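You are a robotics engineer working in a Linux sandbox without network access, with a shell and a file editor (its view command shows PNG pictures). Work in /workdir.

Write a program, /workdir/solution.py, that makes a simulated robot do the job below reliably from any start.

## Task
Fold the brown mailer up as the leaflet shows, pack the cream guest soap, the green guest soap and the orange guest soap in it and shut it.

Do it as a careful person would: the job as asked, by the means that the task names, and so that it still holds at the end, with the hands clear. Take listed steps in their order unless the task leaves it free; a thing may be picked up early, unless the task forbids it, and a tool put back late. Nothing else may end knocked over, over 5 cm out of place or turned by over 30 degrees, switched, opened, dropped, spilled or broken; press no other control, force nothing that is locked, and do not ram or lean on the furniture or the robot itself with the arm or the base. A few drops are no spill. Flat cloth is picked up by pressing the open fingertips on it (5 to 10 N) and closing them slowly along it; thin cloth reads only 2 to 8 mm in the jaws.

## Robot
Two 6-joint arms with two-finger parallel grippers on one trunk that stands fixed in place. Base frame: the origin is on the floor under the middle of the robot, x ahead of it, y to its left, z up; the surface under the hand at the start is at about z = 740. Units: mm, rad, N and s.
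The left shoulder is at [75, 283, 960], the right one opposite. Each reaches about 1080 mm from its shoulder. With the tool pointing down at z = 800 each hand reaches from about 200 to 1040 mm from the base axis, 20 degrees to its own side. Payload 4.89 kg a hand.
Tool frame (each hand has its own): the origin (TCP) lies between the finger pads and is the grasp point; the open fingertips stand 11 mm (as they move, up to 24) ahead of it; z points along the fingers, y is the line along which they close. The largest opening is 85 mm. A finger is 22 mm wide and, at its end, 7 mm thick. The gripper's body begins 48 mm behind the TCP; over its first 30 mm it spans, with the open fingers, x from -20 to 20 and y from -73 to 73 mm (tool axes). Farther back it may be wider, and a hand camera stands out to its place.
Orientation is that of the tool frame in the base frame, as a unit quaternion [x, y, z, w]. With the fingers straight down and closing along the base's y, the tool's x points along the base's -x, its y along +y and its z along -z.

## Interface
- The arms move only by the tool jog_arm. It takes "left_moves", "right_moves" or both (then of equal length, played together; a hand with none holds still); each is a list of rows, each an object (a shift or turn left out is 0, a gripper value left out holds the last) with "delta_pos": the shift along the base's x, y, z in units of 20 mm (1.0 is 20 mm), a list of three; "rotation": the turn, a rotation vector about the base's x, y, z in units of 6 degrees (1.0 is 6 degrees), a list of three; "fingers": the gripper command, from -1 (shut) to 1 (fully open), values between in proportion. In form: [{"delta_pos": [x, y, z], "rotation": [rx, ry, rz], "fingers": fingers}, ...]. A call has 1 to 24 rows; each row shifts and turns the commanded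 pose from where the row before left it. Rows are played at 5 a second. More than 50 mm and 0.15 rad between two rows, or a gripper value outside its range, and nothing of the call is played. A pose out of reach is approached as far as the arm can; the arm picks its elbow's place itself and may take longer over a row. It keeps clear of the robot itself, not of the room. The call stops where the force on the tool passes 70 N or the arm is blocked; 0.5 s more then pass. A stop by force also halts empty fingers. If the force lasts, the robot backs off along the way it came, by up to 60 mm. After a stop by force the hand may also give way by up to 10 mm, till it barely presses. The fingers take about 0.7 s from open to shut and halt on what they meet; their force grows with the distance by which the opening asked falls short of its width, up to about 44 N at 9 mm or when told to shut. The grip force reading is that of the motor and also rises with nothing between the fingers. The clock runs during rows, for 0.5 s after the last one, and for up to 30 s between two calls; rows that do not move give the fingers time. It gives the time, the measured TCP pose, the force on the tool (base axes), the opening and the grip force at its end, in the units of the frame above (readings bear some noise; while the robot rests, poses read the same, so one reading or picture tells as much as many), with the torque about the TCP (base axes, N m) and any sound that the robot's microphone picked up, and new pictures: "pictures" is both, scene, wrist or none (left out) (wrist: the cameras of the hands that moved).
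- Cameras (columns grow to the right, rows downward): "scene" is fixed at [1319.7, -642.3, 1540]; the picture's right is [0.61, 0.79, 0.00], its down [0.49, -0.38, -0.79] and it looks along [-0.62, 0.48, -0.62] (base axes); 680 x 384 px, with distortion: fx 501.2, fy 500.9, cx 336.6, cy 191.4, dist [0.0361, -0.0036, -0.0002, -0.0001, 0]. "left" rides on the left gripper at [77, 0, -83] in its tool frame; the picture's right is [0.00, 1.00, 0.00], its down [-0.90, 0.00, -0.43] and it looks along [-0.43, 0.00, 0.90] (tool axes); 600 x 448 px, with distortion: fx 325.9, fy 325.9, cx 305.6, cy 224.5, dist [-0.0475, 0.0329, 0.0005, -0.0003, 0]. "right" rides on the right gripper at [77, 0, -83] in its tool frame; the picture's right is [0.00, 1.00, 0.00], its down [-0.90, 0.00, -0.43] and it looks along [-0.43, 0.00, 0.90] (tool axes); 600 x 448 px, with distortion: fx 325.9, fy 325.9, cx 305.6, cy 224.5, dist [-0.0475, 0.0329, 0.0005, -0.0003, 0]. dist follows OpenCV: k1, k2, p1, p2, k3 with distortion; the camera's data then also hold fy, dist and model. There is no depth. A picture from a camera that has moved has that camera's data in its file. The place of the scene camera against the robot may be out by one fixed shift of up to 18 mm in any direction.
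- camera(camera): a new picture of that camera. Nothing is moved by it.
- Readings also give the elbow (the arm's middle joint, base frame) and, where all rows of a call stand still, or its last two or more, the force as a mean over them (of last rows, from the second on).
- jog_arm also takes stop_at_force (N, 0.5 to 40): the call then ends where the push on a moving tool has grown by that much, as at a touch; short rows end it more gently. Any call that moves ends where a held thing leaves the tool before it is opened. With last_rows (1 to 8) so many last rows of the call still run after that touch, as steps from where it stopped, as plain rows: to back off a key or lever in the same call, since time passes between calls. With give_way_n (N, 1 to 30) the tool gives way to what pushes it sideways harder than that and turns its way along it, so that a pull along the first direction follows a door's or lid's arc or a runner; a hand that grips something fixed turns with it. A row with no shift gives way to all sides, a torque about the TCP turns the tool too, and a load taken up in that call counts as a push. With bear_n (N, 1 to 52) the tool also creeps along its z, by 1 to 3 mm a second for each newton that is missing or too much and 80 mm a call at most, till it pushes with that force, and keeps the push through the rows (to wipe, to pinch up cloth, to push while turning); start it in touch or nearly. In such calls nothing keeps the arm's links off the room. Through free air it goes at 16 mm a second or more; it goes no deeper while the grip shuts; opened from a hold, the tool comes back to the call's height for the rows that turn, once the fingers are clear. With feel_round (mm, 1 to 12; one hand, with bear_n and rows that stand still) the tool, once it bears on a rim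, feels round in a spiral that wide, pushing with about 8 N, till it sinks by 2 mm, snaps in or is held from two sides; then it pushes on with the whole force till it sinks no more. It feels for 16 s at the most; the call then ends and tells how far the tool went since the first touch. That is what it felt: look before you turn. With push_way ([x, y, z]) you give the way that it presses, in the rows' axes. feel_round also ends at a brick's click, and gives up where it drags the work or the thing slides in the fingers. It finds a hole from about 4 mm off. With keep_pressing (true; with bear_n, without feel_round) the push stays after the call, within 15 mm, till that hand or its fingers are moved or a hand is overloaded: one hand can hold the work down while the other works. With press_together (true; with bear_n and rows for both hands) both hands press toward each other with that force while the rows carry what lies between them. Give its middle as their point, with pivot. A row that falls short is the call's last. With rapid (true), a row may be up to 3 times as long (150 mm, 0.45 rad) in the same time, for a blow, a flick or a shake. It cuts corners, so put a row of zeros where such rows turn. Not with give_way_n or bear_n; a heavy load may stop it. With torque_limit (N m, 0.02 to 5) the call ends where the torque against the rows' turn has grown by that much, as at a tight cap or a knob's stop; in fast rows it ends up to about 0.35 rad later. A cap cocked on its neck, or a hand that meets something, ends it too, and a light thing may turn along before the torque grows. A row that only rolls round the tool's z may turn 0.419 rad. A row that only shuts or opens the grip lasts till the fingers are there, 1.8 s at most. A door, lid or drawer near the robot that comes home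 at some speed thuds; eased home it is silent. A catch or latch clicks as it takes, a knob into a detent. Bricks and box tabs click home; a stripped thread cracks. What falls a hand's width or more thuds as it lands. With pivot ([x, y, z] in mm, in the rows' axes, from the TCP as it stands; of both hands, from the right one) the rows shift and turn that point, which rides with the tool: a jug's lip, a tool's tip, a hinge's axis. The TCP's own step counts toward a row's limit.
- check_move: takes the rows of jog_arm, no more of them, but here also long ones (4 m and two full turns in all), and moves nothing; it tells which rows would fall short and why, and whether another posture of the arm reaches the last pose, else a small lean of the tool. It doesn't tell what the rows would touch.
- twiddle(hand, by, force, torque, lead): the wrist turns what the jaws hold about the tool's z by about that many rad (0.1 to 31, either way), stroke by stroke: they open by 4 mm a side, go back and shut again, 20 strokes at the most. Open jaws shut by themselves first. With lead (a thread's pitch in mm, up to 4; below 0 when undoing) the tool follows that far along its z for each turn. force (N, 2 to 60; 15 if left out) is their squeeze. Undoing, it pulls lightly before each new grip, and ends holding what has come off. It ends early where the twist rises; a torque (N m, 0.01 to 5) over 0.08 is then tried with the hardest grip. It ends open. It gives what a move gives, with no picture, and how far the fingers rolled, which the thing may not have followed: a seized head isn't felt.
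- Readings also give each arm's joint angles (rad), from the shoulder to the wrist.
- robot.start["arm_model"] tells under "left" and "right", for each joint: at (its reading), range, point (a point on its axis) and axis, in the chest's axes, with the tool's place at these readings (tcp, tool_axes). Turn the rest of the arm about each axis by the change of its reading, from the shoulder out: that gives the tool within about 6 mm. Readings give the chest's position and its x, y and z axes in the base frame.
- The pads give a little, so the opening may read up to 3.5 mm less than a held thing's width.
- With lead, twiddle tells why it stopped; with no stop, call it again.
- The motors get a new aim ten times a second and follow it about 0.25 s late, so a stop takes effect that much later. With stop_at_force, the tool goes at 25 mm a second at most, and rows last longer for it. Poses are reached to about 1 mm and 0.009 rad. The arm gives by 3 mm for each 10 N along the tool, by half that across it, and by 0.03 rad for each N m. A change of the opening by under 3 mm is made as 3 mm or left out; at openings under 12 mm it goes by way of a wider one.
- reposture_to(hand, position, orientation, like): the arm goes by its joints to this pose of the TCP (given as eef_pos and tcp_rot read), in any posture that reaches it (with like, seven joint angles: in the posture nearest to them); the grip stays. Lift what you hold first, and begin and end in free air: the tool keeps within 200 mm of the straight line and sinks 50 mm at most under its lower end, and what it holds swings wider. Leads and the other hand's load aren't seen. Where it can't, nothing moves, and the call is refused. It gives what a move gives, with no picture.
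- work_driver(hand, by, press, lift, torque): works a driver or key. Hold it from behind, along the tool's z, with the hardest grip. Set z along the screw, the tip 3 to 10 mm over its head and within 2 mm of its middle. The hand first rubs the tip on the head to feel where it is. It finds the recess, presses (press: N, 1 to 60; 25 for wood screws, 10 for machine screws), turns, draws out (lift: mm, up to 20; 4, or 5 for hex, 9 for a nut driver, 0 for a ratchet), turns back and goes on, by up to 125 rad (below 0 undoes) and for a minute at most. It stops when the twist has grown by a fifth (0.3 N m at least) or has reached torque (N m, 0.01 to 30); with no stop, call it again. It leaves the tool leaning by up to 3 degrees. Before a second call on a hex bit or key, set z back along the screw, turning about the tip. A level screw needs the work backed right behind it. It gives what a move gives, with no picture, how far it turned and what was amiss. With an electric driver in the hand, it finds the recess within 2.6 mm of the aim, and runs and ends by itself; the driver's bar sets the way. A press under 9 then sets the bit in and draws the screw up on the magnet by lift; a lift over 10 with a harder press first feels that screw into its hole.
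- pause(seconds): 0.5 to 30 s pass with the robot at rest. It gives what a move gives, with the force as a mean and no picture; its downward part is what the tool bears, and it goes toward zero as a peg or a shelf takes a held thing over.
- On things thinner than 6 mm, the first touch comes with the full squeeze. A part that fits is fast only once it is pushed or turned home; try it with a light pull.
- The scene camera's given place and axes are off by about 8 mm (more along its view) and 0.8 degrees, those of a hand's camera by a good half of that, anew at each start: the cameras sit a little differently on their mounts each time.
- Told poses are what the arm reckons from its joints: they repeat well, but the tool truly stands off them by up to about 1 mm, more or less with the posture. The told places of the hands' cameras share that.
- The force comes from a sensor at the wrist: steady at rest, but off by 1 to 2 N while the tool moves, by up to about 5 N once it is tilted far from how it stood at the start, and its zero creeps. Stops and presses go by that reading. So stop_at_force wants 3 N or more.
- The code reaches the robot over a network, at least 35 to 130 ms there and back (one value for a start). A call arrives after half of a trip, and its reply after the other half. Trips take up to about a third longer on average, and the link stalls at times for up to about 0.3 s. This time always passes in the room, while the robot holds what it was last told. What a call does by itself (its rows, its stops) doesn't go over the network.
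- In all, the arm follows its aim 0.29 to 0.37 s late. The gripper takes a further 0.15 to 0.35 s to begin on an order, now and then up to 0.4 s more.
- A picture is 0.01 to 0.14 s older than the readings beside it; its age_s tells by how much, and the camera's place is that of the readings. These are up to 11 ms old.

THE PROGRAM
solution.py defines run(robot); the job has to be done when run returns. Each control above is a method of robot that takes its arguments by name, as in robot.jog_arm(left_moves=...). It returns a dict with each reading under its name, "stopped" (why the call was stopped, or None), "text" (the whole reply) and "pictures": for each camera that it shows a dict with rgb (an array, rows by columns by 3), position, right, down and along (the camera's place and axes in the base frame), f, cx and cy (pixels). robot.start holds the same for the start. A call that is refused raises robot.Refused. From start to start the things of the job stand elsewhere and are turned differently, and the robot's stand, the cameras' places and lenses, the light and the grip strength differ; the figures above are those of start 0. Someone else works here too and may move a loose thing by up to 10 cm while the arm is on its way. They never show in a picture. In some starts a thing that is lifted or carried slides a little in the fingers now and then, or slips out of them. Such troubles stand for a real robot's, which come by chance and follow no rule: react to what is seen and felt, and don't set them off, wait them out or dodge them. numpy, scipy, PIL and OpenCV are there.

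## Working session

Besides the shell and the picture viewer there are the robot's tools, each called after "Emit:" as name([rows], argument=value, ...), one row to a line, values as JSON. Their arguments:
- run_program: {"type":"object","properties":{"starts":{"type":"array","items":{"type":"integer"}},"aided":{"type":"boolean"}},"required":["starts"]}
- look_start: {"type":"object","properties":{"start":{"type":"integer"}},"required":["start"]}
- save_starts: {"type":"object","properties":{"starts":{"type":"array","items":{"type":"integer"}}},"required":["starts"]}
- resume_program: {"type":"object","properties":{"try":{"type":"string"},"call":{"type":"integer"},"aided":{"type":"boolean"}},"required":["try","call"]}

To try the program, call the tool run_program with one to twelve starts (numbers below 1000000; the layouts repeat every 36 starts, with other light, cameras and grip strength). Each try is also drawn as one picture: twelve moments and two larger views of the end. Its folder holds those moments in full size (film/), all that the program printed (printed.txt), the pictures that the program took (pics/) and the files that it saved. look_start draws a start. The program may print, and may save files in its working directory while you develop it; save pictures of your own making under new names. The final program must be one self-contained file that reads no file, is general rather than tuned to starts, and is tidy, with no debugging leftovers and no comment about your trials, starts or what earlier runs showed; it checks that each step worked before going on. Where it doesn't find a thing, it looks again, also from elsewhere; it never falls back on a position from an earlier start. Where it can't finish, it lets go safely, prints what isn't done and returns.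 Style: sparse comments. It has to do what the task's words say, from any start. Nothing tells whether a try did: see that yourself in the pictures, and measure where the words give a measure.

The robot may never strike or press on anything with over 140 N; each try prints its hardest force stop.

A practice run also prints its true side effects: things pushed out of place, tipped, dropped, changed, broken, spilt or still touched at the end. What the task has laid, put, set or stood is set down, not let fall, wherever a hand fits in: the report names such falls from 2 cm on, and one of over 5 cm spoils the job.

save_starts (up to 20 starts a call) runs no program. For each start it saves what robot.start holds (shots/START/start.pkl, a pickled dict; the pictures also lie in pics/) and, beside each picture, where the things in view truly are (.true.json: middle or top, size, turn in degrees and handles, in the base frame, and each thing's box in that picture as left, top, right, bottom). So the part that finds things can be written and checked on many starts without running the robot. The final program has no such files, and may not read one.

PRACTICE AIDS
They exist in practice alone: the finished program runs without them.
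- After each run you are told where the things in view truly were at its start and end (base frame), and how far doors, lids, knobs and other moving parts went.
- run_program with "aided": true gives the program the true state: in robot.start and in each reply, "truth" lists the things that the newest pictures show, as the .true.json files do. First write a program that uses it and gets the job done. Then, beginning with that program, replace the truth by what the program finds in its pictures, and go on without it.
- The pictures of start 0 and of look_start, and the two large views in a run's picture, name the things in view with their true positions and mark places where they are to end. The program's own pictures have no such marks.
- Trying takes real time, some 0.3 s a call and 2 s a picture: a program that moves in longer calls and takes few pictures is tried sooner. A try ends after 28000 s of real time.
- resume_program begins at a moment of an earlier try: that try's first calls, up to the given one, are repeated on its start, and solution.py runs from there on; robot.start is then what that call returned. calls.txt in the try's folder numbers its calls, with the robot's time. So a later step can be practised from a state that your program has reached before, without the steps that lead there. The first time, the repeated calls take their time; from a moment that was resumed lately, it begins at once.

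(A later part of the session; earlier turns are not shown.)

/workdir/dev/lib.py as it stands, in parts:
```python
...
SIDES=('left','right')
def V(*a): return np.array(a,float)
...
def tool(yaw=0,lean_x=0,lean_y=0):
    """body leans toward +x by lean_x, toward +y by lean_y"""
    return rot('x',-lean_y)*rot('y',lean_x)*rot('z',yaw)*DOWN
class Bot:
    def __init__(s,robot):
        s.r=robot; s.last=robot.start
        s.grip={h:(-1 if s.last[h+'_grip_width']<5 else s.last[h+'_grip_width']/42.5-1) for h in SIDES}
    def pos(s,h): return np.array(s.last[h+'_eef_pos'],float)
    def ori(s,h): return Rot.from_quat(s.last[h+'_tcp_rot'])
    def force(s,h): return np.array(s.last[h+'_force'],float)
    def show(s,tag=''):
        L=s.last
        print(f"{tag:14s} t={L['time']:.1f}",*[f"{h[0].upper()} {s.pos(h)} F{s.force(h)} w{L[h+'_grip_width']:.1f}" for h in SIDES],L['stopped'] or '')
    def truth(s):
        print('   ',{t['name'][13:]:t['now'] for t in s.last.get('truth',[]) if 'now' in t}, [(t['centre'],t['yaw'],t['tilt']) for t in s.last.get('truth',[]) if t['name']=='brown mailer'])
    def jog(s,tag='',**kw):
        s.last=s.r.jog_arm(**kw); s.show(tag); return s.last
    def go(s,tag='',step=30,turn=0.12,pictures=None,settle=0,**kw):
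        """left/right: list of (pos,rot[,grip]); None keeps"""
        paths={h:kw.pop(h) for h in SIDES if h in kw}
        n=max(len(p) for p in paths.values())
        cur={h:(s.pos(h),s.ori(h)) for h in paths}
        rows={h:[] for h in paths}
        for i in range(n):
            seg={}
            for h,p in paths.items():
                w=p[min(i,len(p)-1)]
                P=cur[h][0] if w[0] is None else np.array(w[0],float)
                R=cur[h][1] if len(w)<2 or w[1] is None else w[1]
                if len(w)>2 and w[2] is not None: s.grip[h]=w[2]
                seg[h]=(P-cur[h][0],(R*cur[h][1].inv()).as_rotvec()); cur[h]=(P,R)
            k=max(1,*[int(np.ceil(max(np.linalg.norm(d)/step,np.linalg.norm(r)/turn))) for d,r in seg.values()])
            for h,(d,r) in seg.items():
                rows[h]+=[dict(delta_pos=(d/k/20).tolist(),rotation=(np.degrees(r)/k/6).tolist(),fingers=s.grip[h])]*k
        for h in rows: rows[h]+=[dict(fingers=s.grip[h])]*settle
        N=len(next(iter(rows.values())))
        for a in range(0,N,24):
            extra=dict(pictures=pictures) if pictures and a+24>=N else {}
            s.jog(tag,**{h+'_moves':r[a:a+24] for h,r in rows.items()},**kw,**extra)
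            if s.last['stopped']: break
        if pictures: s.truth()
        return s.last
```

View /workdir/runs/003_start0/film.png

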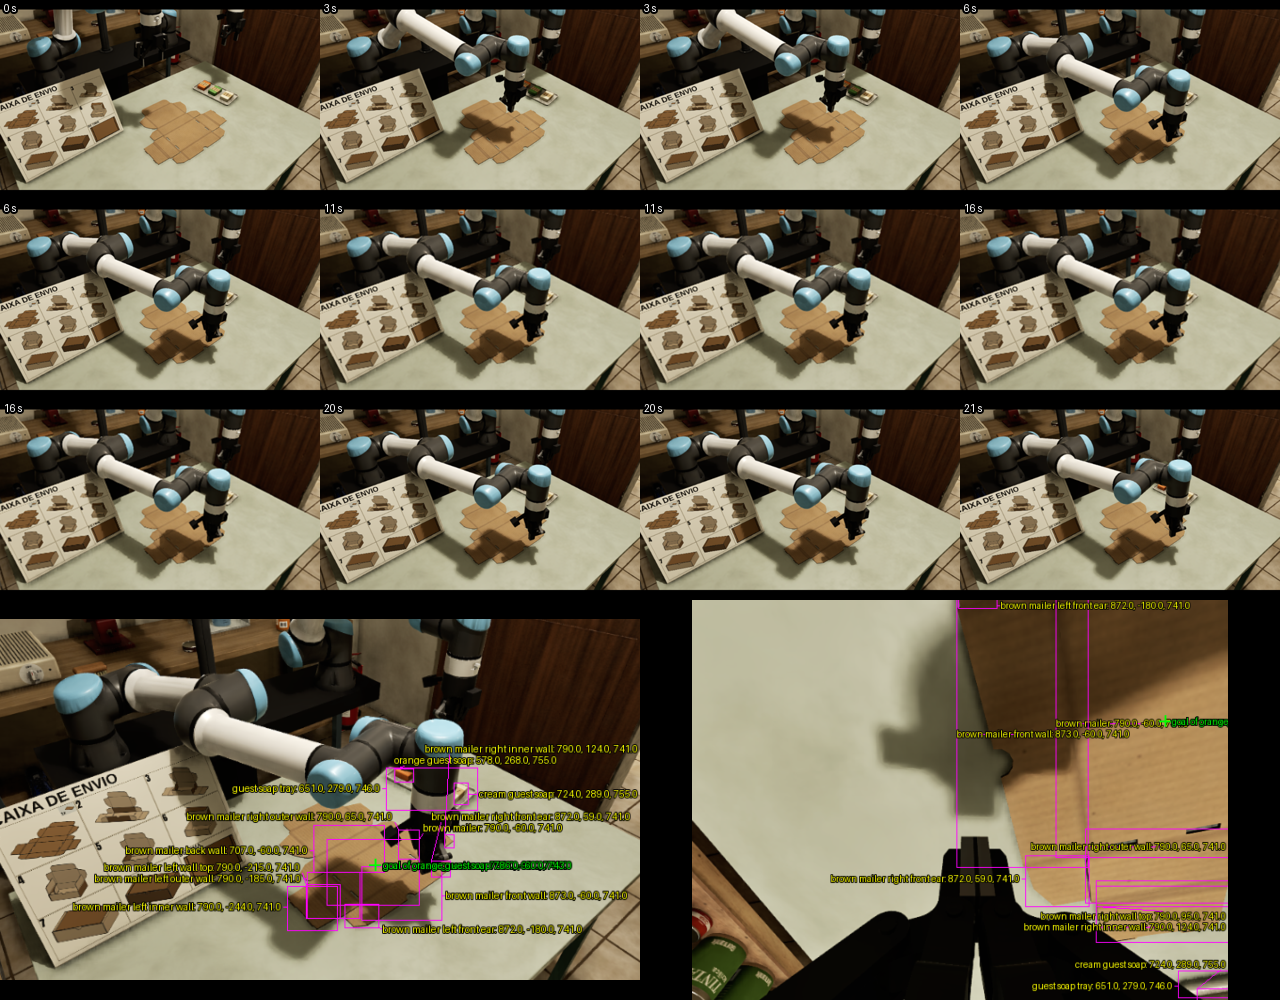

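```bash
cd /workdir; cat > dev/vis.py <<'EOF'
import numpy as np, cv2, json, pickle
from PIL import Image
def loadpic(path):
    c=json.load(open(path[:-4]+'.json')); c['rgb']=np.array(Image.open(path).convert('RGB')); return c
def project(c,P):
    d=np.asarray(P,float)-np.array(c['position'])
    z=d@np.array(c['along']); x=d@np.array(c['right'])/z; y=d@np.array(c['down'])/z
    k1,k2,p1,p2,k3=c['dist']; r=x*x+y*y; g=1+k1*r+k2*r*r+k3*r**3
    u=x*g+2*p1*x*y+p2*(r+2*x*x); v=y*g+p1*(r+2*y*y)+2*p2*x*y
    return np.stack([c['f']*u+c['cx'],c['fy']*v+c['cy']],-1)
def top(c,x0,x1,y0,y1,z,s=1.0):
    # rows: x from x0 (top) to x1; cols: y from y0 to y1  (as the wrist cameras see it)
    X,Y=np.meshgrid(np.arange(x0,x1,s),np.arange(y0,y1,s),indexing='ij')
    uv=project(c,np.stack([X,Y,np.full_like(X,z)],-1)).astype(np.float32)
    return cv2.remap(c['rgb'],uv[...,0],uv[...,1],cv2.INTER_CUBIC)
EOF
python3 - <<'EOF'
import sys; sys.path.insert(0,'dev')
from vis import *
ims=[]
for s in [0,1,2,4,5,26,33,34,14]:
    c=loadpic(f'shots/{s}/pics/000_scene.png')
    im=top(c,200,1300,-900,600,740,2.5)
    for x in range(200,1300,100): cv2.line(im,(0,int((x-200)/2.5)),(600,int((x-200)/2.5)),(255,255,0) if x%500==0 else (0,0,255),1)
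    for y in range(-900,600,100): cv2.line(im,(int((y+900)/2.5),0),(int((y+900)/2.5),440),(255,255,0) if y==0 else (0,0,255),1)
    cv2.putText(im,str(s),(5,20),0,0.7,(255,255,255),2)
    ims.append(im)
Image.fromarray(np.vstack([np.hstack(ims[i:i+3]) for i in (0,3,6)])).save('v/m.png')
c=loadpic('shots/0/pics/000_right.png')
im=top(c,790-280,790+130,-60-230,-60+230,743,1/3)
for x in range(-280,130,20): 
    cv2.line(im,(0,(x+280)*3),(8,(x+280)*3),(0,0,255),1); cv2.putText(im,str(x),(10,(x+280)*3+4),0,0.4,(0,0,0),1)
for y in range(-220,230,20): 
    cv2.line(im,((y+230)*3,0),((y+230)*3,8),(0,0,255),1); cv2.putText(im,str(y),((y+230)*3-12,20),0,0.4,(0,0,0),1)
Image.fromarray(im).save('v/l.png')
EOF
```

```text
(no output)
```

View /workdir/v/m.png

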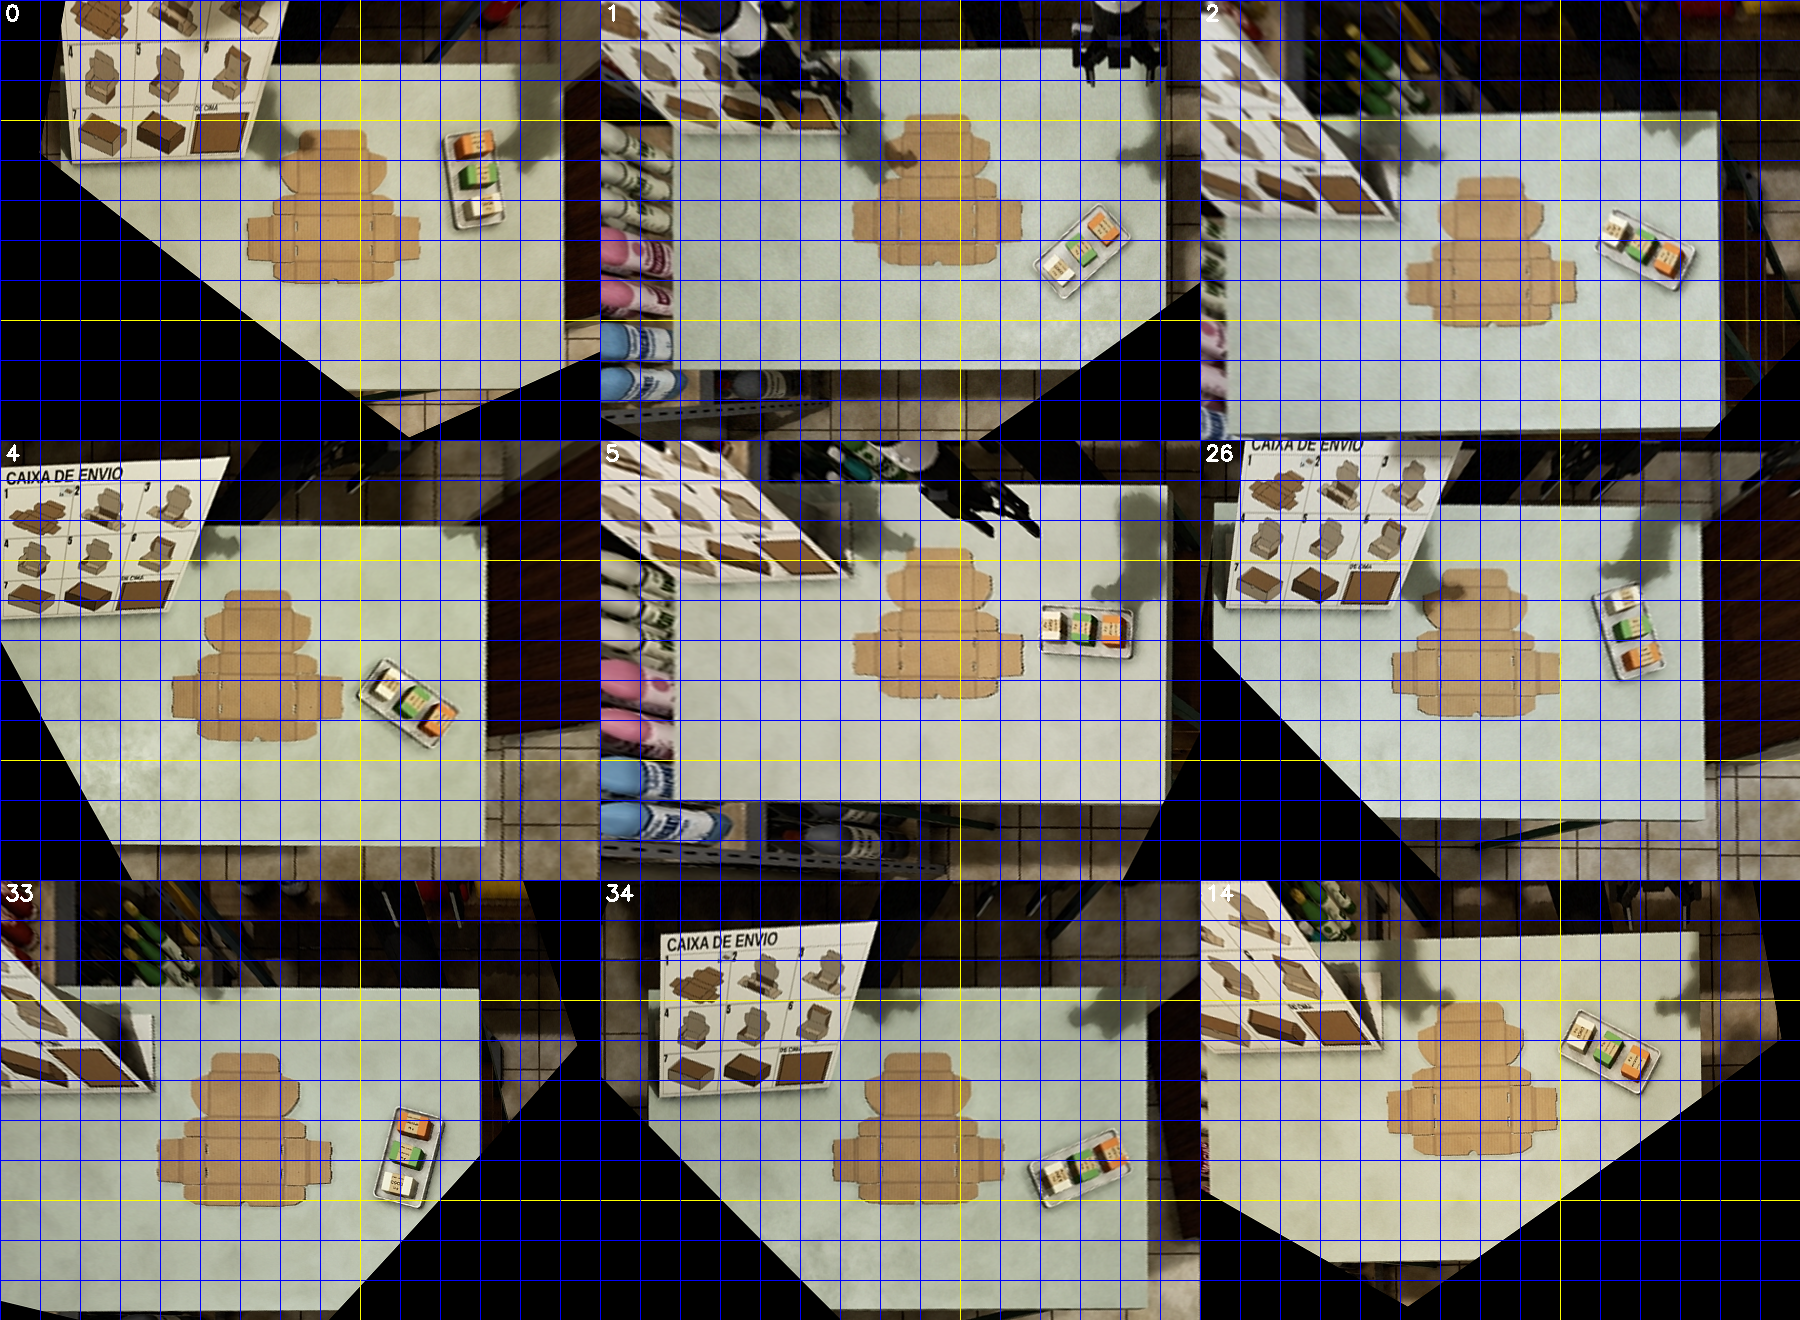

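View /workdir/v/l.png

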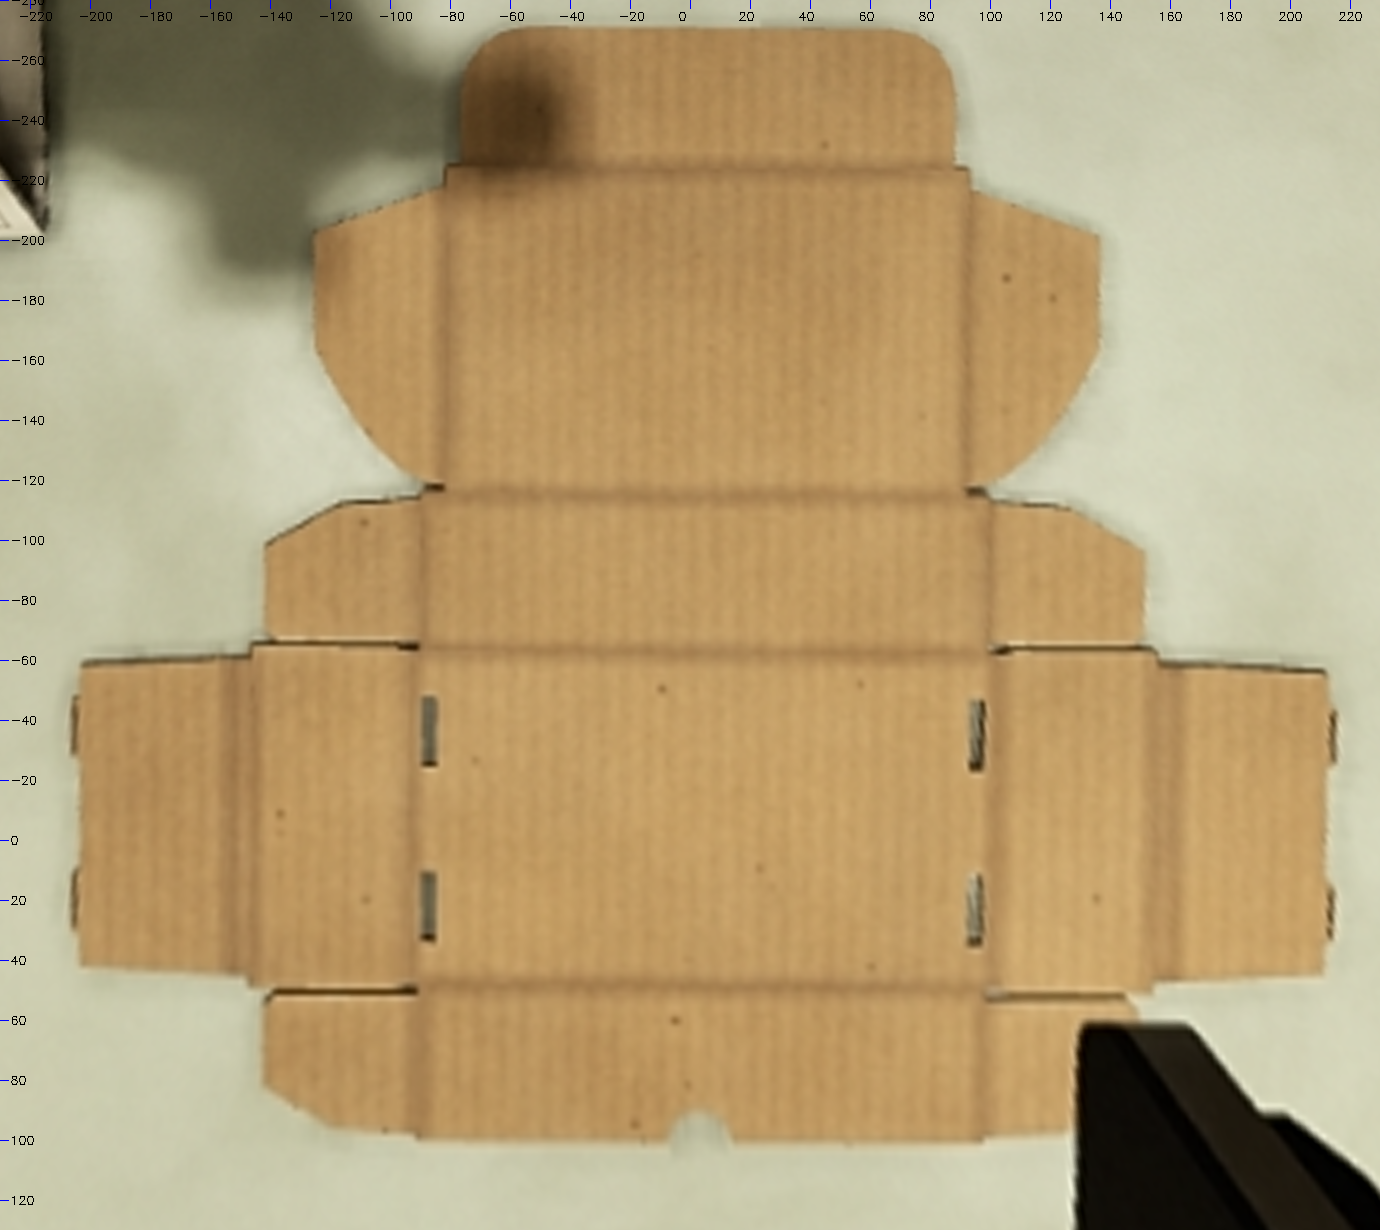

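```bash
cd /workdir; cat > dev/kin.py <<'EOF'
import numpy as np
from scipy.spatial.transform import Rotation as Rot
Z=np.array([0,0,1.])
def ik(h,P,R,flip=False):
    """returns dict of points or None; R is a 3x3"""
    s=1 if h=='left' else -1
    B=np.array([60,420.*s,960]); z=R[:,2]
    w2=P-242.1*z
    d=w2-B; r=np.hypot(d[0],d[1])
    if r<140: return None
    a=np.arctan2(d[1],d[0])+s*np.arcsin(134/r)
    e=np.array([np.cos(a),np.sin(a),0]); n=np.array([-e[1],e[0],0])
    k=np.cross(z,n); sin5=np.linalg.norm(k); k=k/sin5*(-1 if flip else 1)
    w1i=w2-100*k
    w1=w1i+s*127*n
    u,v=(w1-B)@e,w1[2]-960; D=np.hypot(u,v)
    Dc=min(D,816.9)
    b=np.arctan2(v,u)+np.arccos(np.clip((425**2+Dc*Dc-392**2)/(2*425*Dc),-1,1))
    el=B+425*(np.cos(b)*e+np.sin(b)*Z)-s*7*n
    j7=np.arctan2(-R[:,0]@np.cross(k,z)*1,-R[:,0]@k)
    return dict(B=B,n=n*s,el=el,w1=w1,w1i=w1i,w2=w2,k=k,D=D,j7=j7,sin5=sin5,P=P,R=R)
def caps(A):
    n=A['n'];el=A['el'];w1=A['w1'];k=A['k'];P=A['P'];R=A['R'];z=R[:,2]
    return [(A['B']-138*n,el-131*n,52),(el-20*n,el-140*n,58),(el,w1,42),(w1+20*n,w1-120*n,44),(A['w1i']-20*k,A['w2'],44),(A['w2']-20*z,P-95*z,44)]
def segpts(a,b,n=12): return a+np.linspace(0,1,n)[:,None]*(b-a)
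def leaflet_clear(A,xt,ye):
    """xt: x of top edge, ye: y of its left edge"""
    m=1e9
    for a,b,r in caps(A):
        p=segpts(a,b,24)
        t=np.clip(((p[:,0]-xt)*124+(p[:,2]-1005)*-265)/(124**2+265**2),0,1)
        d=np.sqrt((p[:,0]-xt-124*t)**2+(p[:,2]-1005+265*t)**2+np.maximum(p[:,1]-ye,0)**2)
        m=min(m,d.min()-r)
    return m
def arms_clear(A,B):
    m=1e9
    for a,b,r in caps(A):
        for c,d,q in caps(B):
            m=min(m,np.linalg.norm(segpts(a,b)[:,None]-segpts(c,d)[None],axis=2).min()-r-q)
    return m
EOF
python3 - <<'EOF'
import sys; sys.path.insert(0,'dev')
from kin import *
from lib import *
for h,P,q in [('right',[626.5,-137,1073.4],[0,1,0,0]),('left',[632.2,348.9,1025.6],[0,1,0,0]),('right',[909.2,-58.5,819.7],[-0.598,0.801,-0.002,0.013])]:
    A=ik(h,np.array(P),Rot.from_quat(q).as_matrix()); print(A['el'],A['w1'],A['D'],np.round(A['j7'],3)*100,leaflet_clear(A,480,-280))
for x in (740,800,860):
    A=ik('right',V(x,-100,765),tool().as_matrix()); B=ik('left',V(740,-10,765),tool(0,0,20).as_matrix());print(A['D'],B['D'],A['el'],leaflet_clear(A,415,-280),arms_clear(A,B))
EOF
cat > solution.py <<'EOF'
import sys; sys.path.insert(0,'/workdir/dev')
from lib import *
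def run(robot):
    b=Bot(robot)
    b.go('look',right=[(V(750,-60,900),tool(0),-1)],left=[(V(700,250,950),tool(0),-1)],pictures='both')
    b.go('above',right=[(V(760,60-200,880),tool(0),-1),(V(790,60-200,780),tool(0),-1)])
    b.go('touch',right=[(V(790,-140,755),None)],stop_at_force=4,step=2)
    print(b.last['text'])
    b.jog('still',right_moves=[{},{},{}])
    for i in range(3):
        b.jog('dn1',right_moves=[dict(delta_pos=[0,0,-0.05]),{},{},{}])
    b.jog('still',right_moves=[{},{},{}])
    b.jog('left only',left_moves=[{},{},{}])
    b.jog('slide',right_moves=[dict(delta_pos=[-0.1,0,0])]*10,pictures='both');b.truth()
    b.jog('up',right_moves=[dict(delta_pos=[0,0,1])]*2)
    b.go('above',right=[(V(760,-240,780),tool(0),-1),(V(820,-240,780),tool(0),-1)])
    b.go('touch',right=[(V(820,-240,755),None)],stop_at_force=4,step=2)
    for i in range(3):
        b.jog('dn1',right_moves=[dict(delta_pos=[0,0,-0.05]),{},{},{}])
    b.jog('slide',right_moves=[dict(delta_pos=[0,-0.1,0])]*10)
    b.jog('up',right_moves=[dict(delta_pos=[0,0,1])]*2)
EOF
```

```text
[ 184.2 -381.  1364.6] [ 561.  -284.8 1315.5] 629.0092091419601 -25.0 217.93665264716208
[ 144.5  422.4 1376.6] [ 518.8  464.1 1267.7] 554.1016081671845 -11.1 613.300091282513
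[ 459.6 -308.5 1052.4] [ 838.9 -209.6 1059.2] 812.8516756984251 102.69999999999999 -4.244814841211905
641.2211844964426 652.5849816589765 [ 369.5 -330.2 1237.2] 116.5794168623502 34.625823730906234
696.6060723829892 652.5849816589765 [ 400.5 -329.  1197.6] 118.14304672463746 48.517737476429375
752.618002544001 652.5849816589765 [ 432.3 -327.9 1143.2] 80.2967105486749 83.57241225116377
```

Emit:
run_program(starts=[1], aided=true)

```text
start 1: the program ran to its end; ended at 31 s after 18 calls; force stops 0; side effects: none; picture: runs/004_start1/film.png
truly, at the start (base frame, mm): brown mailer middle [740.0, -60.0, 741.0], turned 90.0 degrees; cream guest soap middle [869.0, 247.0, 755.0], turned 45.0 degrees; brown mailer inside top [736.0, -60.0, 743.0], turned 90.0 degrees; green guest soap middle [819.0, 301.0, 755.0], turned 40.0 degrees; orange guest soap middle [769.0, 355.0, 755.0], turned 44.0 degrees; brown mailer left back ear middle [658.0, -180.0, 741.0], turned to 0.0 degrees (shut 90.0, open 0.0); brown mailer left lid wing middle [574.0, -166.0, 741.0], turned to 0.0 degrees (shut 90.0, open 0.0); brown mailer back wall middle [657.0, -60.0, 741.0], turned to -0.0 degrees (shut 90.0, open 0.0); brown mailer lid middle [576.0, -60.0, 741.0], turned to -0.0 degrees (shut 90.0, open 0.0); brown mailer left outer wall middle [740.0, -185.0, 741.0], turned to -0.0 degrees (shut 90.0, open 0.0); brown mailer left wall top middle [740.0, -215.0, 741.0], turned to 0.0 degrees (shut 90.0, open 0.0); brown mailer left inner wall middle [740.0, -244.0, 741.0], turned to 0.0 degrees (shut 90.0, open 0.0); brown mailer tuck flap middle [498.0, -60.0, 741.0], turned to -0.0 degrees (shut 90.0, open 0.0); brown mailer left front ear middle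 [822.0, -180.0, 741.0], turned to -0.0 degrees (shut 90.0, open 0.0); brown mailer right lid wing middle [574.0, 46.0, 741.0], turned to 0.0 degrees (shut 90.0, open 0.0); brown mailer front wall middle [823.0, -60.0, 741.0], turned to 0.0 degrees (shut 90.0, open 0.0)
truly, at the end (base frame, mm): brown mailer middle [730.0, -60.0, 742.0], turned 89.0 degrees; cream guest soap middle [869.0, 247.0, 755.0], turned 45.0 degrees; brown mailer inside top [726.0, -60.0, 743.0], turned 89.0 degrees; green guest soap middle [819.0, 301.0, 755.0], turned 40.0 degrees; orange guest soap middle [769.0, 355.0, 755.0], turned 44.0 degrees; brown mailer left front ear middle [810.0, -181.0, 742.0], turned to 0.0 degrees (shut 90.0, open 0.0); brown mailer left inner wall middle [726.0, -244.0, 742.0], turned to -0.0 degrees (shut 90.0, open 0.0); brown mailer left wall top middle [727.0, -215.0, 742.0], turned to -0.0 degrees (shut 90.0, open 0.0); brown mailer left outer wall middle [728.0, -185.0, 742.0], turned to 0.0 degrees (shut 90.0, open 0.0); brown mailer left back ear middle [646.0, -178.0, 742.0], turned to 0.0 degrees (shut 90.0, open 0.0); brown mailer front wall middle [813.0, -61.0, 742.0], turned to 0.0 degrees (shut 90.0, open 0.0); guest soap tray middle [819.0, 301.0, 746.0], turned 43.0 degrees; brown mailer right inner wall middle [734.0, 124.0, 742.0], turned to -0.0 degrees (shut 90.0, open 0.0); brown mailer right wall top middle [734.0, 95.0, 742.0], turned to -0.0 degrees (shut 90.0, open 0.0); brown mailer back wall middle [647.0, -58.0, 742.0], turned to -0.0 degrees (shut 90.0, open 0.0); brown mailer right outer wall middle [733.0, 65.0, 742.0], turned to 0.0 degrees (shut 90.0, open 0.0)
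truly, parts that move: brown mailer left back ear turns from 90 (shut) to 0 (open) degrees: 0 at the start, 0 to 0 on the way, 0 at the end; brown mailer left lid wing turns from 90 (shut) to 0 (open) degrees: 0 at the start, 0 to 0 on the way, 0 at the end; brown mailer back wall turns from 90 (shut) to 0 (open) degrees: -0 at the start, -0 to -0 on the way, -0 at the end; brown mailer lid turns from 90 (shut) to 0 (open) degrees: -0 at the start, -0 to -0 on the way, 0 at the end; brown mailer left outer wall turns from 90 (shut) to 0 (open) degrees: -0 at the start, -0 to -0 on the way, 0 at the end; brown mailer left wall top turns from 90 (shut) to 0 (open) degrees: 0 at the start, 0 to 0 on the way, -0 at the end; brown mailer left inner wall turns from 90 (shut) to 0 (open) degrees: 0 at the start, 0 to 0 on the way, -0 at the end; brown mailer tuck flap turns from 90 (shut) to 0 (open) degrees: -0 at the start, -0 to -0 on the way, -0 at the end
 1218.1]
right joints allow a turn about the tool's z of: [2.793, -3.142]
chest position: [-0.1, -0.1, 960.2]
chest axes: [[1.0, 0.0, 0.0], [0.0, 1.0, 0.0], [0.0, 0.0, 1.0]]
stopped in row 9 (right hand): the force on the tool changed by as much as was asked; the commanded pose now lies on the row's line, as far along as the tool got
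still          t=7.8 L [699.5 250.1 949.8] F[-0.3  0.3 -0.3] w0.0 R [ 789.9 -139.9  767.5] F[-0.2 -0.1  0. ] w0.0 
dn1            t=9.2 L [699.5 250.1 949.9] F[ 0.   0.4 -0.4] w0.0 R [ 789.9 -139.9  767.4] F[-0.2  0.3  2.5] w0.0 
dn1            t=10.7 L [699.4 250.1 949.9] F[ 0.3  1.  -0.3] w0.0 R [ 789.9 -139.9  767.4] F[-0.8  0.   4.3] w0.0 
dn1            t=12.2 L [699.4 250.1 950. ] F[ 0.1  0.4 -0.4] w0.0 R [ 789.9 -139.9  767.4] F[-1.8 -0.2  6.4] w0.0 
still          t=13.4 L [699.4 250.1 949.9] F[ 0.2  0.9 -0.4] w0.0 R [ 789.9 -139.9  767.4] F[-1.3 -0.3  5.9] w0.0 
left only      t=14.7 L [699.4 250.1 950. ] F[-0.1  0.5 -0.4] w0.0 R [ 789.9 -139.9  767.4] F[-1.2 -0.2  6.4] w0.0 
slide          t=17.3 L [699.5 250.1 949.9] F[ 0.4  0.6 -0.3] w0.0 R [ 772.1 -140.   767.2] F[ 2.9 -0.2  5.7] w0.0 
    {'left front ear': 0.0, 'left outer wall': 0.0, 'left wall top': -0.0, 'front wall': 0.0, 'left inner wall': -0.0, 'left back ear': 0.0, 'back wall': -0.0, 'right front ear': -0.0, 'right outer wall': 0.0, 'left lid wing': 0.0, 'lid': 0.0} [([731.0, -60.0, 741.0], 89.0, 0)]
up             t=18.4 L [699.6 250.1 949.8] F[-0.1  0.3  0.1] w0.0 R [ 770.3 -140.   803.8] F[ 0.1 -0.2 -0.5] w0.0 
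above          t=20.3 L [699.4 250.3 950. ] F[-0.3  0.  -0.4] w0.0 R [ 819.5 -240.1  780.4] F[ 0.1  0.1 -0.4] w0.0 
touch          t=22.9 L [699.6 250.  949.9] F[ 0.3 -0.2 -0.1] w0.0 R [ 819.6 -240.   764.6] F[0.4 0.6 0.5] w0.0 stopped in row 10 (right hand): the force on the tool changed by as much as was asked; the commanded pose now lies on the row's line, as far along as the tool got
dn1            t=24.3 L [699.5 250.  949.9] F[ 0.3 -0.1 -0.1] w0.0 R [ 819.6 -240.   764.5] F[0.1 0.5 2.5] w0.0 
dn1            t=25.8 L [699.4 250.  949.9] F[0.4 0.  0.1] w0.0 R [ 819.6 -240.   764.5] F[-0.7  0.3  4.4] w0.0 
dn1            t=27.2 L [699.4 250.1 950. ] F[ 0.2 -0.1  0.2] w0.0 R [ 819.6 -240.   764.5] F[-1.3  0.1  6.3] w0.0 
slide          t=29.9 L [699.5 250.1 949.9] F[ 0.1 -0.3 -0.1] w0.0 R [ 820.8 -258.3  764.2] F[1.  3.9 5.8] w0.0 
up             t=30.9 L [699.7 250.  949.8] F[0.6 0.2 0.4] w0.0 R [ 819.9 -259.9  800.8] F[ 0.2 -0.5 -0.4] w0.0
```

```bash
cd /workdir; python3 - <<'EOF'
s=open('dev/lib.py').read()
s=s.replace("""        s.grip={h:""","""        s.cmd={h:(s.pos(h),s.ori(h)) for h in SIDES}
        s.grip={h:""")
s=s.replace("cur={h:(s.pos(h),s.ori(h)) for h in paths}","cur={h:s.cmd[h] for h in paths}")
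s=s.replace("""            if s.last['stopped']: break
""","""            if s.last['stopped']:
                cur={h:(s.pos(h),s.ori(h)) for h in paths}; break
        s.cmd.update(cur)
""")
s=s.replace("L['stopped'] or '')","(L['stopped'] or '')[:90])")
s=s.replace("{t['name'][13:]:t['now'] for t in s.last.get('truth',[]) if 'now' in t}","{t['name'][13:]:t['now'] for t in s.last.get('truth',[]) if 'now' in t and abs(t['now'])>0.5}")
s+='''
def tip(p,R,L=24.5): return np.array(p,float)-L*R.apply([0,0,1])
'''
open('dev/lib.py','w').write(s)
EOF
cat > solution.py <<'EOF'
import sys; sys.path.insert(0,'/workdir/dev')
from lib import *
def run(robot):
    b=Bot(robot)
    M=V(740,-60,740)
    RL=tool(0,0,20); RR=tool(0)
    b.go('above',right=[(tip(M+V(130,-45,40),RR),RR,-1)],left=[(tip(M+V(-15,70,30),RL),RL,-1)],settle=2)
    b.go('hold',left=[(tip(M+V(-15,70,-2),RL),RL)],right=[(tip(M+V(125,-45,0.5),RR),RR)],step=8,settle=2)
    for x in (120,119,118,117,116,115):
        b.go('push%d'%x,right=[(tip(M+V(x,-45,0.5),RR),RR)],settle=2)
    def arc(a,r=48.0):
        a=np.radians(a); return (tip(M+V(56.5+11+r*np.cos(a),-45,0.5+r*np.sin(a)),RR),RR)
    for a in (4,8,12,20,30):
        b.go('arc%d'%a,right=[arc(a)],settle=2,step=3,pictures='wrist')
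EOF
```

```text
(no output)
```

Emit:
run_program(starts=[1], aided=true)

```text
start 1: the program ran to its end; ended at 22 s after 13 calls; force stops 0; side effects: parcel is still touched; picture: runs/005_start1/film.png
truly, at the start (base frame, mm): brown mailer middle [740.0, -60.0, 741.0], turned 90.0 degrees; cream guest soap middle [869.0, 247.0, 755.0], turned 45.0 degrees; brown mailer inside top [736.0, -60.0, 743.0], turned 90.0 degrees; green guest soap middle [819.0, 301.0, 755.0], turned 40.0 degrees; orange guest soap middle [769.0, 355.0, 755.0], turned 44.0 degrees; brown mailer left back ear middle [658.0, -180.0, 741.0], turned to 0.0 degrees (shut 90.0, open 0.0); brown mailer left lid wing middle [574.0, -166.0, 741.0], turned to 0.0 degrees (shut 90.0, open 0.0); brown mailer back wall middle [657.0, -60.0, 741.0], turned to -0.0 degrees (shut 90.0, open 0.0); brown mailer lid middle [576.0, -60.0, 741.0], turned to -0.0 degrees (shut 90.0, open 0.0); brown mailer left outer wall middle [740.0, -185.0, 741.0], turned to -0.0 degrees (shut 90.0, open 0.0); brown mailer left wall top middle [740.0, -215.0, 741.0], turned to 0.0 degrees (shut 90.0, open 0.0); brown mailer left inner wall middle [740.0, -244.0, 741.0], turned to 0.0 degrees (shut 90.0, open 0.0); brown mailer tuck flap middle [498.0, -60.0, 741.0], turned to -0.0 degrees (shut 90.0, open 0.0); brown mailer left front ear middle [822.0, -180.0, 741.0], turned to -0.0 degrees (shut 90.0, open 0.0); brown mailer right lid wing middle [574.0, 46.0, 741.0], turned to 0.0 degrees (shut 90.0, open 0.0); brown mailer front wall middle [823.0, -60.0, 741.0], turned to 0.0 degrees (shut 90.0, open 0.0)
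truly, at the end (base frame, mm): brown mailer middle [737.0, -61.0, 741.0], turned 88.0 degrees; cream guest soap middle [869.0, 247.0, 755.0], turned 45.0 degrees; brown mailer inside top [733.0, -61.0, 743.0], turned 88.0 degrees; green guest soap middle [819.0, 301.0, 755.0], turned 40.0 degrees; orange guest soap middle [769.0, 355.0, 755.0], turned 44.0 degrees; brown mailer right outer wall middle [741.0, 64.0, 742.0], turned to 0.0 degrees (shut 90.0, open 0.0); brown mailer front wall middle [820.0, -63.0, 742.0], turned to 1.3 degrees (shut 90.0, open 0.0); brown mailer right wall top middle [742.0, 94.0, 742.0], turned to -0.0 degrees (shut 90.0, open 0.0); brown mailer right back ear middle [659.0, 61.0, 742.0], turned to 0.0 degrees (shut 90.0, open 0.0); brown mailer left front ear middle [815.0, -183.0, 742.0], turned to 0.0 degrees (shut 90.0, open 0.0); brown mailer back wall middle [654.0, -58.0, 741.0], turned to 0.0 degrees (shut 90.0, open 0.0); brown mailer right front ear middle [823.0, 56.0, 742.0], turned to 0.0 degrees (shut 90.0, open 0.0); brown mailer right inner wall middle [743.0, 123.0, 742.0], turned to -0.0 degrees (shut 90.0, open 0.0); brown mailer left outer wall middle [733.0, -186.0, 741.0], turned to -0.0 degrees (shut 90.0, open 0.0); brown mailer right lid wing middle [575.0, 51.0, 741.0], turned to 0.0 degrees (shut 90.0, open 0.0); brown mailer left wall top middle [732.0, -215.0, 742.0], turned to -0.0 degrees (shut 90.0, open 0.0)
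truly, parts that move: brown mailer left back ear turns from 90 (shut) to 0 (open) degrees: 0 at the start, 0 to 0 on the way, 0 at the end; brown mailer left lid wing turns from 90 (shut) to 0 (open) degrees: 0 at the start, 0 to 0 on the way, 0 at the end; brown mailer back wall turns from 90 (shut) to 0 (open) degrees: -0 at the start, -0 to -0 on the way, 0 at the end; brown mailer lid turns from 90 (shut) to 0 (open) degrees: -0 at the start, -0 to -0 on the way, -0 at the end; brown mailer left outer wall turns from 90 (shut) to 0 (open) degrees: -0 at the start, -0 to -0 on the way, -0 at the end; brown mailer left wall top turns from 90 (shut) to 0 (open) degrees: 0 at the start, 0 to 0 on the way, -0 at the end; brown mailer left inner wall turns from 90 (shut) to 0 (open) degrees: 0 at the start, 0 to 0 on the way, 0 at the end; brown mailer tuck flap turns from 90 (shut) to 0 (open) degrees: -0 at the start, -0 to -0 on the way, -0 at the end
above          t=4.3 L [724.6  17.5 792.2] F[ 0.1  0.6 -0.9] w0.0 R [ 869.8 -105.7  803.9] F[ 0.1  0.6 -0.3] w0.0 
hold           t=6.3 L [724.5  18.1 765.6] F[-2.9  1.6  8.9] w0.0 R [ 865.  -105.7  764.9] F[ 0.2  0.1 -0.3] w0.0 
push120        t=7.6 L [724.5  18.1 765.6] F[-3.1  1.4  9. ] w0.0 R [ 860.5 -105.   765.2] F[1.3 0.4 0.2] w0.0 
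push119        t=8.8 L [724.5  18.  765.6] F[-2.9  1.3  9.1] w0.0 R [ 860.1 -105.5  765.1] F[2.9 0.9 1.1] w0.0 
push118        t=10.1 L [724.5  17.9 765.6] F[-3.2  1.2  8.5] w0.0 R [ 859.1 -106.2  765.1] F[3.7 0.  0.5] w0.0 
push117        t=11.4 L [724.4  17.9 765.5] F[-3.7  1.4  9.3] w0.0 R [ 858.3 -106.1  765.2] F[ 4.9 -1.9  0. ] w0.0 
push116        t=12.6 L [724.3  18.  765.5] F[-3.8  1.5  9.1] w0.0 R [ 857.  -106.3  765.4] F[ 5.4 -1.7  0.3] w0.0 
push115        t=13.9 L [724.2  18.  765.5] F[-4.4  1.6  9.8] w0.0 R [ 856.3 -106.3  765.2] F[ 5.3 -1.9  0.5] w0.0 
arc4           t=15.3 L [724.2  17.9 765.5] F[-4.   1.4  8.9] w0.0 R [ 855.8 -105.6  768.3] F[3.1 0.2 0.2] w0.0 
    {'front wall': 1.7} [([737.0, -61.0, 741.0], 88.0, 0)]
arc8           t=16.8 L [724.2  17.9 765.5] F[-3.8  1.   8.9] w0.0 R [ 854.8 -105.1  771.6] F[-0.3  0.2 -0.1] w0.0 
    {'front wall': 1.3} [([737.0, -61.0, 741.0], 88.0, 0)]
arc12          t=18.3 L [724.3  17.9 765.5] F[-3.9  1.3  9.3] w0.0 R [ 854.5 -105.4  775. ] F[ 0.3  0.1 -0.3] w0.0 
    {'front wall': 1.3} [([737.0, -61.0, 741.0], 88.0, 0)]
arc20          t=20.0 L [724.3  17.9 765.6] F[-3.8  1.3  9.2] w0.0 R [ 852.7 -104.8  780.9] F[ 0.9  0.  -0.9] w0.0 
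    {'front wall': 1.3} [([737.0, -61.0, 741.0], 88.0, 0)]
arc30          t=21.6 L [724.4  17.9 765.6] F[-3.6  1.1  9.1] w0.0 R [ 849.  -105.5  788.9] F[0.3 0.  0.2] w0.0 
    {'front wall': 1.3} [([737.0, -61.0, 741.0], 88.0, 0)]
```

```bash
cd /workdir; cat > solution.py <<'EOF'
import sys; sys.path.insert(0,'/workdir/dev')
from lib import *
def run(robot):
    b=Bot(robot); b.show=lambda *a:None
    P=V(520,200,740)
    b.go('a',left=[(V(520,200,900),tool(),-1)],settle=2)
    for g in (-1,0):
      for lx,ly in [(0,0),(-5,0),(-10,0),(-20,0),(-30,0),(-45,0),(10,0),(20,0),(0,5),(0,10),(0,20),(0,30),(0,40)]:
        if g==0 and (lx not in (0,-20) or ly>20): continue
        R=tool(0,lx,ly)
        L=24.5 if g==-1 else 21
        ex=11*abs(np.sin(np.radians(lx)))+(7.5 if g==-1 else 29)*abs(np.sin(np.radians(ly)))
        b.go('a',left=[(tip(P+V(0,0,ex+12),R,L),R,g)],settle=1)
        b.go('a',left=[(tip(P+V(0,0,ex-8),R,L),R,g)],step=2,stop_at_force=3)
        b.go('a',left=[(b.pos('left')-V(0,0,1.5),None)],settle=2)
        print(g,lx,ly,'h=%.2f'%(b.pos('left')[2]-740),b.force('left'),b.last['left_grip_width'],np.degrees((b.ori('left')*R.inv()).as_rotvec()))
        b.go('a',left=[(b.pos('left')+V(0,0,15),None)])
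    b.go('a',left=[(V(600,100,900),tool(0,0,30),-0.5)],right=[(V(600,-100,950),tool(90,0,0),1)],pictures='both')
    b.go('a',left=[(V(660,0,900),tool(0,0,45),-0.5)],right=[(V(660,-70,940),tool(90,0,-30),1)],pictures='both')
EOF
```

```text
(no output)
```

Emit:
run_program(starts=[1])

```text
start 1: the program ran to its end; ended at 113 s after 75 calls; force stops 0; side effects: none; picture: runs/006_start1/film.png
truly, at the start (base frame, mm): brown mailer middle [740.0, -60.0, 741.0], turned 90.0 degrees; cream guest soap middle [869.0, 247.0, 755.0], turned 45.0 degrees; brown mailer inside top [736.0, -60.0, 743.0], turned 90.0 degrees; green guest soap middle [819.0, 301.0, 755.0], turned 40.0 degrees; orange guest soap middle [769.0, 355.0, 755.0], turned 44.0 degrees; brown mailer left back ear middle [658.0, -180.0, 741.0], turned to 0.0 degrees (shut 90.0, open 0.0); brown mailer left lid wing middle [574.0, -166.0, 741.0], turned to 0.0 degrees (shut 90.0, open 0.0); brown mailer back wall middle [657.0, -60.0, 741.0], turned to -0.0 degrees (shut 90.0, open 0.0); brown mailer lid middle [576.0, -60.0, 741.0], turned to -0.0 degrees (shut 90.0, open 0.0); brown mailer left outer wall middle [740.0, -185.0, 741.0], turned to -0.0 degrees (shut 90.0, open 0.0); brown mailer left wall top middle [740.0, -215.0, 741.0], turned to 0.0 degrees (shut 90.0, open 0.0); brown mailer left inner wall middle [740.0, -244.0, 741.0], turned to 0.0 degrees (shut 90.0, open 0.0); brown mailer tuck flap middle [498.0, -60.0, 741.0], turned to -0.0 degrees (shut 90.0, open 0.0); brown mailer left front ear middle [822.0, -180.0, 741.0], turned to -0.0 degrees (shut 90.0, open 0.0); brown mailer right lid wing middle [574.0, 46.0, 741.0], turned to 0.0 degrees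 (shut 90.0, open 0.0); brown mailer front wall middle [823.0, -60.0, 741.0], turned to 0.0 degrees (shut 90.0, open 0.0)
truly, at the end (base frame, mm): brown mailer middle [740.0, -60.0, 741.0], turned 90.0 degrees; cream guest soap middle [869.0, 247.0, 755.0], turned 45.0 degrees; brown mailer inside top [736.0, -60.0, 743.0], turned 90.0 degrees; green guest soap middle [819.0, 301.0, 755.0], turned 40.0 degrees; orange guest soap middle [769.0, 355.0, 755.0], turned 44.0 degrees; brown mailer back wall middle [657.0, -60.0, 741.0], turned to -0.0 degrees (shut 90.0, open 0.0); brown mailer right back ear middle [658.0, 60.0, 741.0], turned to 0.0 degrees (shut 90.0, open 0.0); brown mailer right lid wing middle [574.0, 46.0, 741.0], turned to 0.0 degrees (shut 90.0, open 0.0); brown mailer right outer wall middle [740.0, 65.0, 741.0], turned to -0.0 degrees (shut 90.0, open 0.0); brown mailer lid middle [576.0, -60.0, 741.0], turned to -0.0 degrees (shut 90.0, open 0.0); brown mailer right wall top middle [740.0, 95.0, 741.0], turned to 0.0 degrees (shut 90.0, open 0.0); brown mailer right inner wall middle [740.0, 124.0, 741.0], turned to 0.0 degrees (shut 90.0, open 0.0); brown mailer left back ear middle [658.0, -180.0, 741.0], turned to 0.0 degrees (shut 90.0, open 0.0); brown mailer right front ear middle [822.0, 59.0, 741.0], turned to -0.0 degrees (shut 90.0, open 0.0); brown mailer tuck flap middle [498.0, -60.0, 741.0], turned to -0.0 degrees (shut 90.0, open 0.0); brown mailer front wall middle [823.0, -60.0, 741.0], turned to 0.0 degrees (shut 90.0, open 0.0)
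truly, parts that move: brown mailer left back ear turns from 90 (shut) to 0 (open) degrees: 0 at the start, 0 to 0 on the way, 0 at the end; brown mailer left lid wing turns from 90 (shut) to 0 (open) degrees: 0 at the start, 0 to 0 on the way, 0 at the end; brown mailer back wall turns from 90 (shut) to 0 (open) degrees: -0 at the start, -0 to -0 on the way, -0 at the end; brown mailer lid turns from 90 (shut) to 0 (open) degrees: -0 at the start, -0 to -0 on the way, -0 at the end; brown mailer left outer wall turns from 90 (shut) to 0 (open) degrees: -0 at the start, -0 to -0 on the way, -0 at the end; brown mailer left wall top turns from 90 (shut) to 0 (open) degrees: 0 at the start, 0 to 0 on the way, 0 at the end; brown mailer left inner wall turns from 90 (shut) to 0 (open) degrees: 0 at the start, 0 to 0 on the way, 0 at the end; brown mailer tuck flap turns from 90 (shut) to 0 (open) degrees: -0 at the start, -0 to -0 on the way, -0 at the end
-1 0 0 h=23.90 [-0.7  0.2  3.3] 0.0 [-0.1  0.   0. ]
-1 -5 0 h=24.70 [-0.2  0.6  2. ] 0.0 [-0.1  0.2 -0. ]
-1 -10 0 h=25.40 [-0.8  1.1  5. ] 0.0 [ 0.1 -0.1  0. ]
-1 -20 0 h=26.10 [0.1 1.1 2.6] 0.0 [0.3 0.1 0.1]
-1 -30 0 h=26.00 [0.1 0.9 2. ] 0.0 [-0.2 -0.2 -0.1]
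-1 -45 0 h=24.50 [-0.5  1.2  2.5] 0.0 [ 0.1 -0.   0. ]
-1 10 0 h=25.40 [-0.4  0.   2.8] 0.0 [-0.2  0.1  0.1]
-1 20 0 h=26.20 [-1.  -0.6  2.7] 0.0 [ 0.2 -0.2  0.1]
-1 0 5 h=24.00 [-1.4 -0.4  2. ] 0.0 [-0.2  0.2 -0.4]
-1 0 10 h=24.10 [0.  0.6 2.5] 0.0 [ 0.1 -0.3  0. ]
-1 0 20 h=23.70 [-0.8  0.2  1.5] 0.0 [-0.  -0.1  0.1]
-1 0 30 h=22.60 [-0.8 -0.3  2.1] 0.0 [-0.1  0.1  0.1]
-1 0 40 h=21.10 [-0.4  0.5  1. ] 0.0 [ 0.   0.1 -0. ]
0 0 0 h=21.90 [-0.4 -0.6  3.3] 43.2 [0.  0.1 0.1]
0 -20 0 h=24.20 [-1.   0.4  2.5] 43.2 [-0.1 -0.1 -0.4]
0 0 5 h=23.80 [-0.5 -0.4  2.4] 43.2 [ 0.2 -0.1  0.2]
0 0 10 h=26.30 [-0.6  0.3  2.5] 43.2 [ 0.1 -0.1  0.2]
0 0 20 h=29.30 [-0.2  1.9  3.7] 43.7 [-0.   0.2 -0.2]
    {} []
    {} []
```

```bash
cd /workdir; ls runs/006_start1/pics | grep png; python3 -c "
from PIL import Image
import glob
f=sorted(glob.glob('runs/006_start1/pics/*.png'))[3:]
W=Image.new('RGB',(680*3,448*2))
for i,p in enumerate(f): W.paste(Image.open(p),((i%3)*680,(i//3)*448))
W.save('v/m.png')"
```

```text
000_left.png
000_right.png
000_scene.png
092_left.png
092_right.png
092_scene.png
093_left.png
093_right.png
093_scene.png
```

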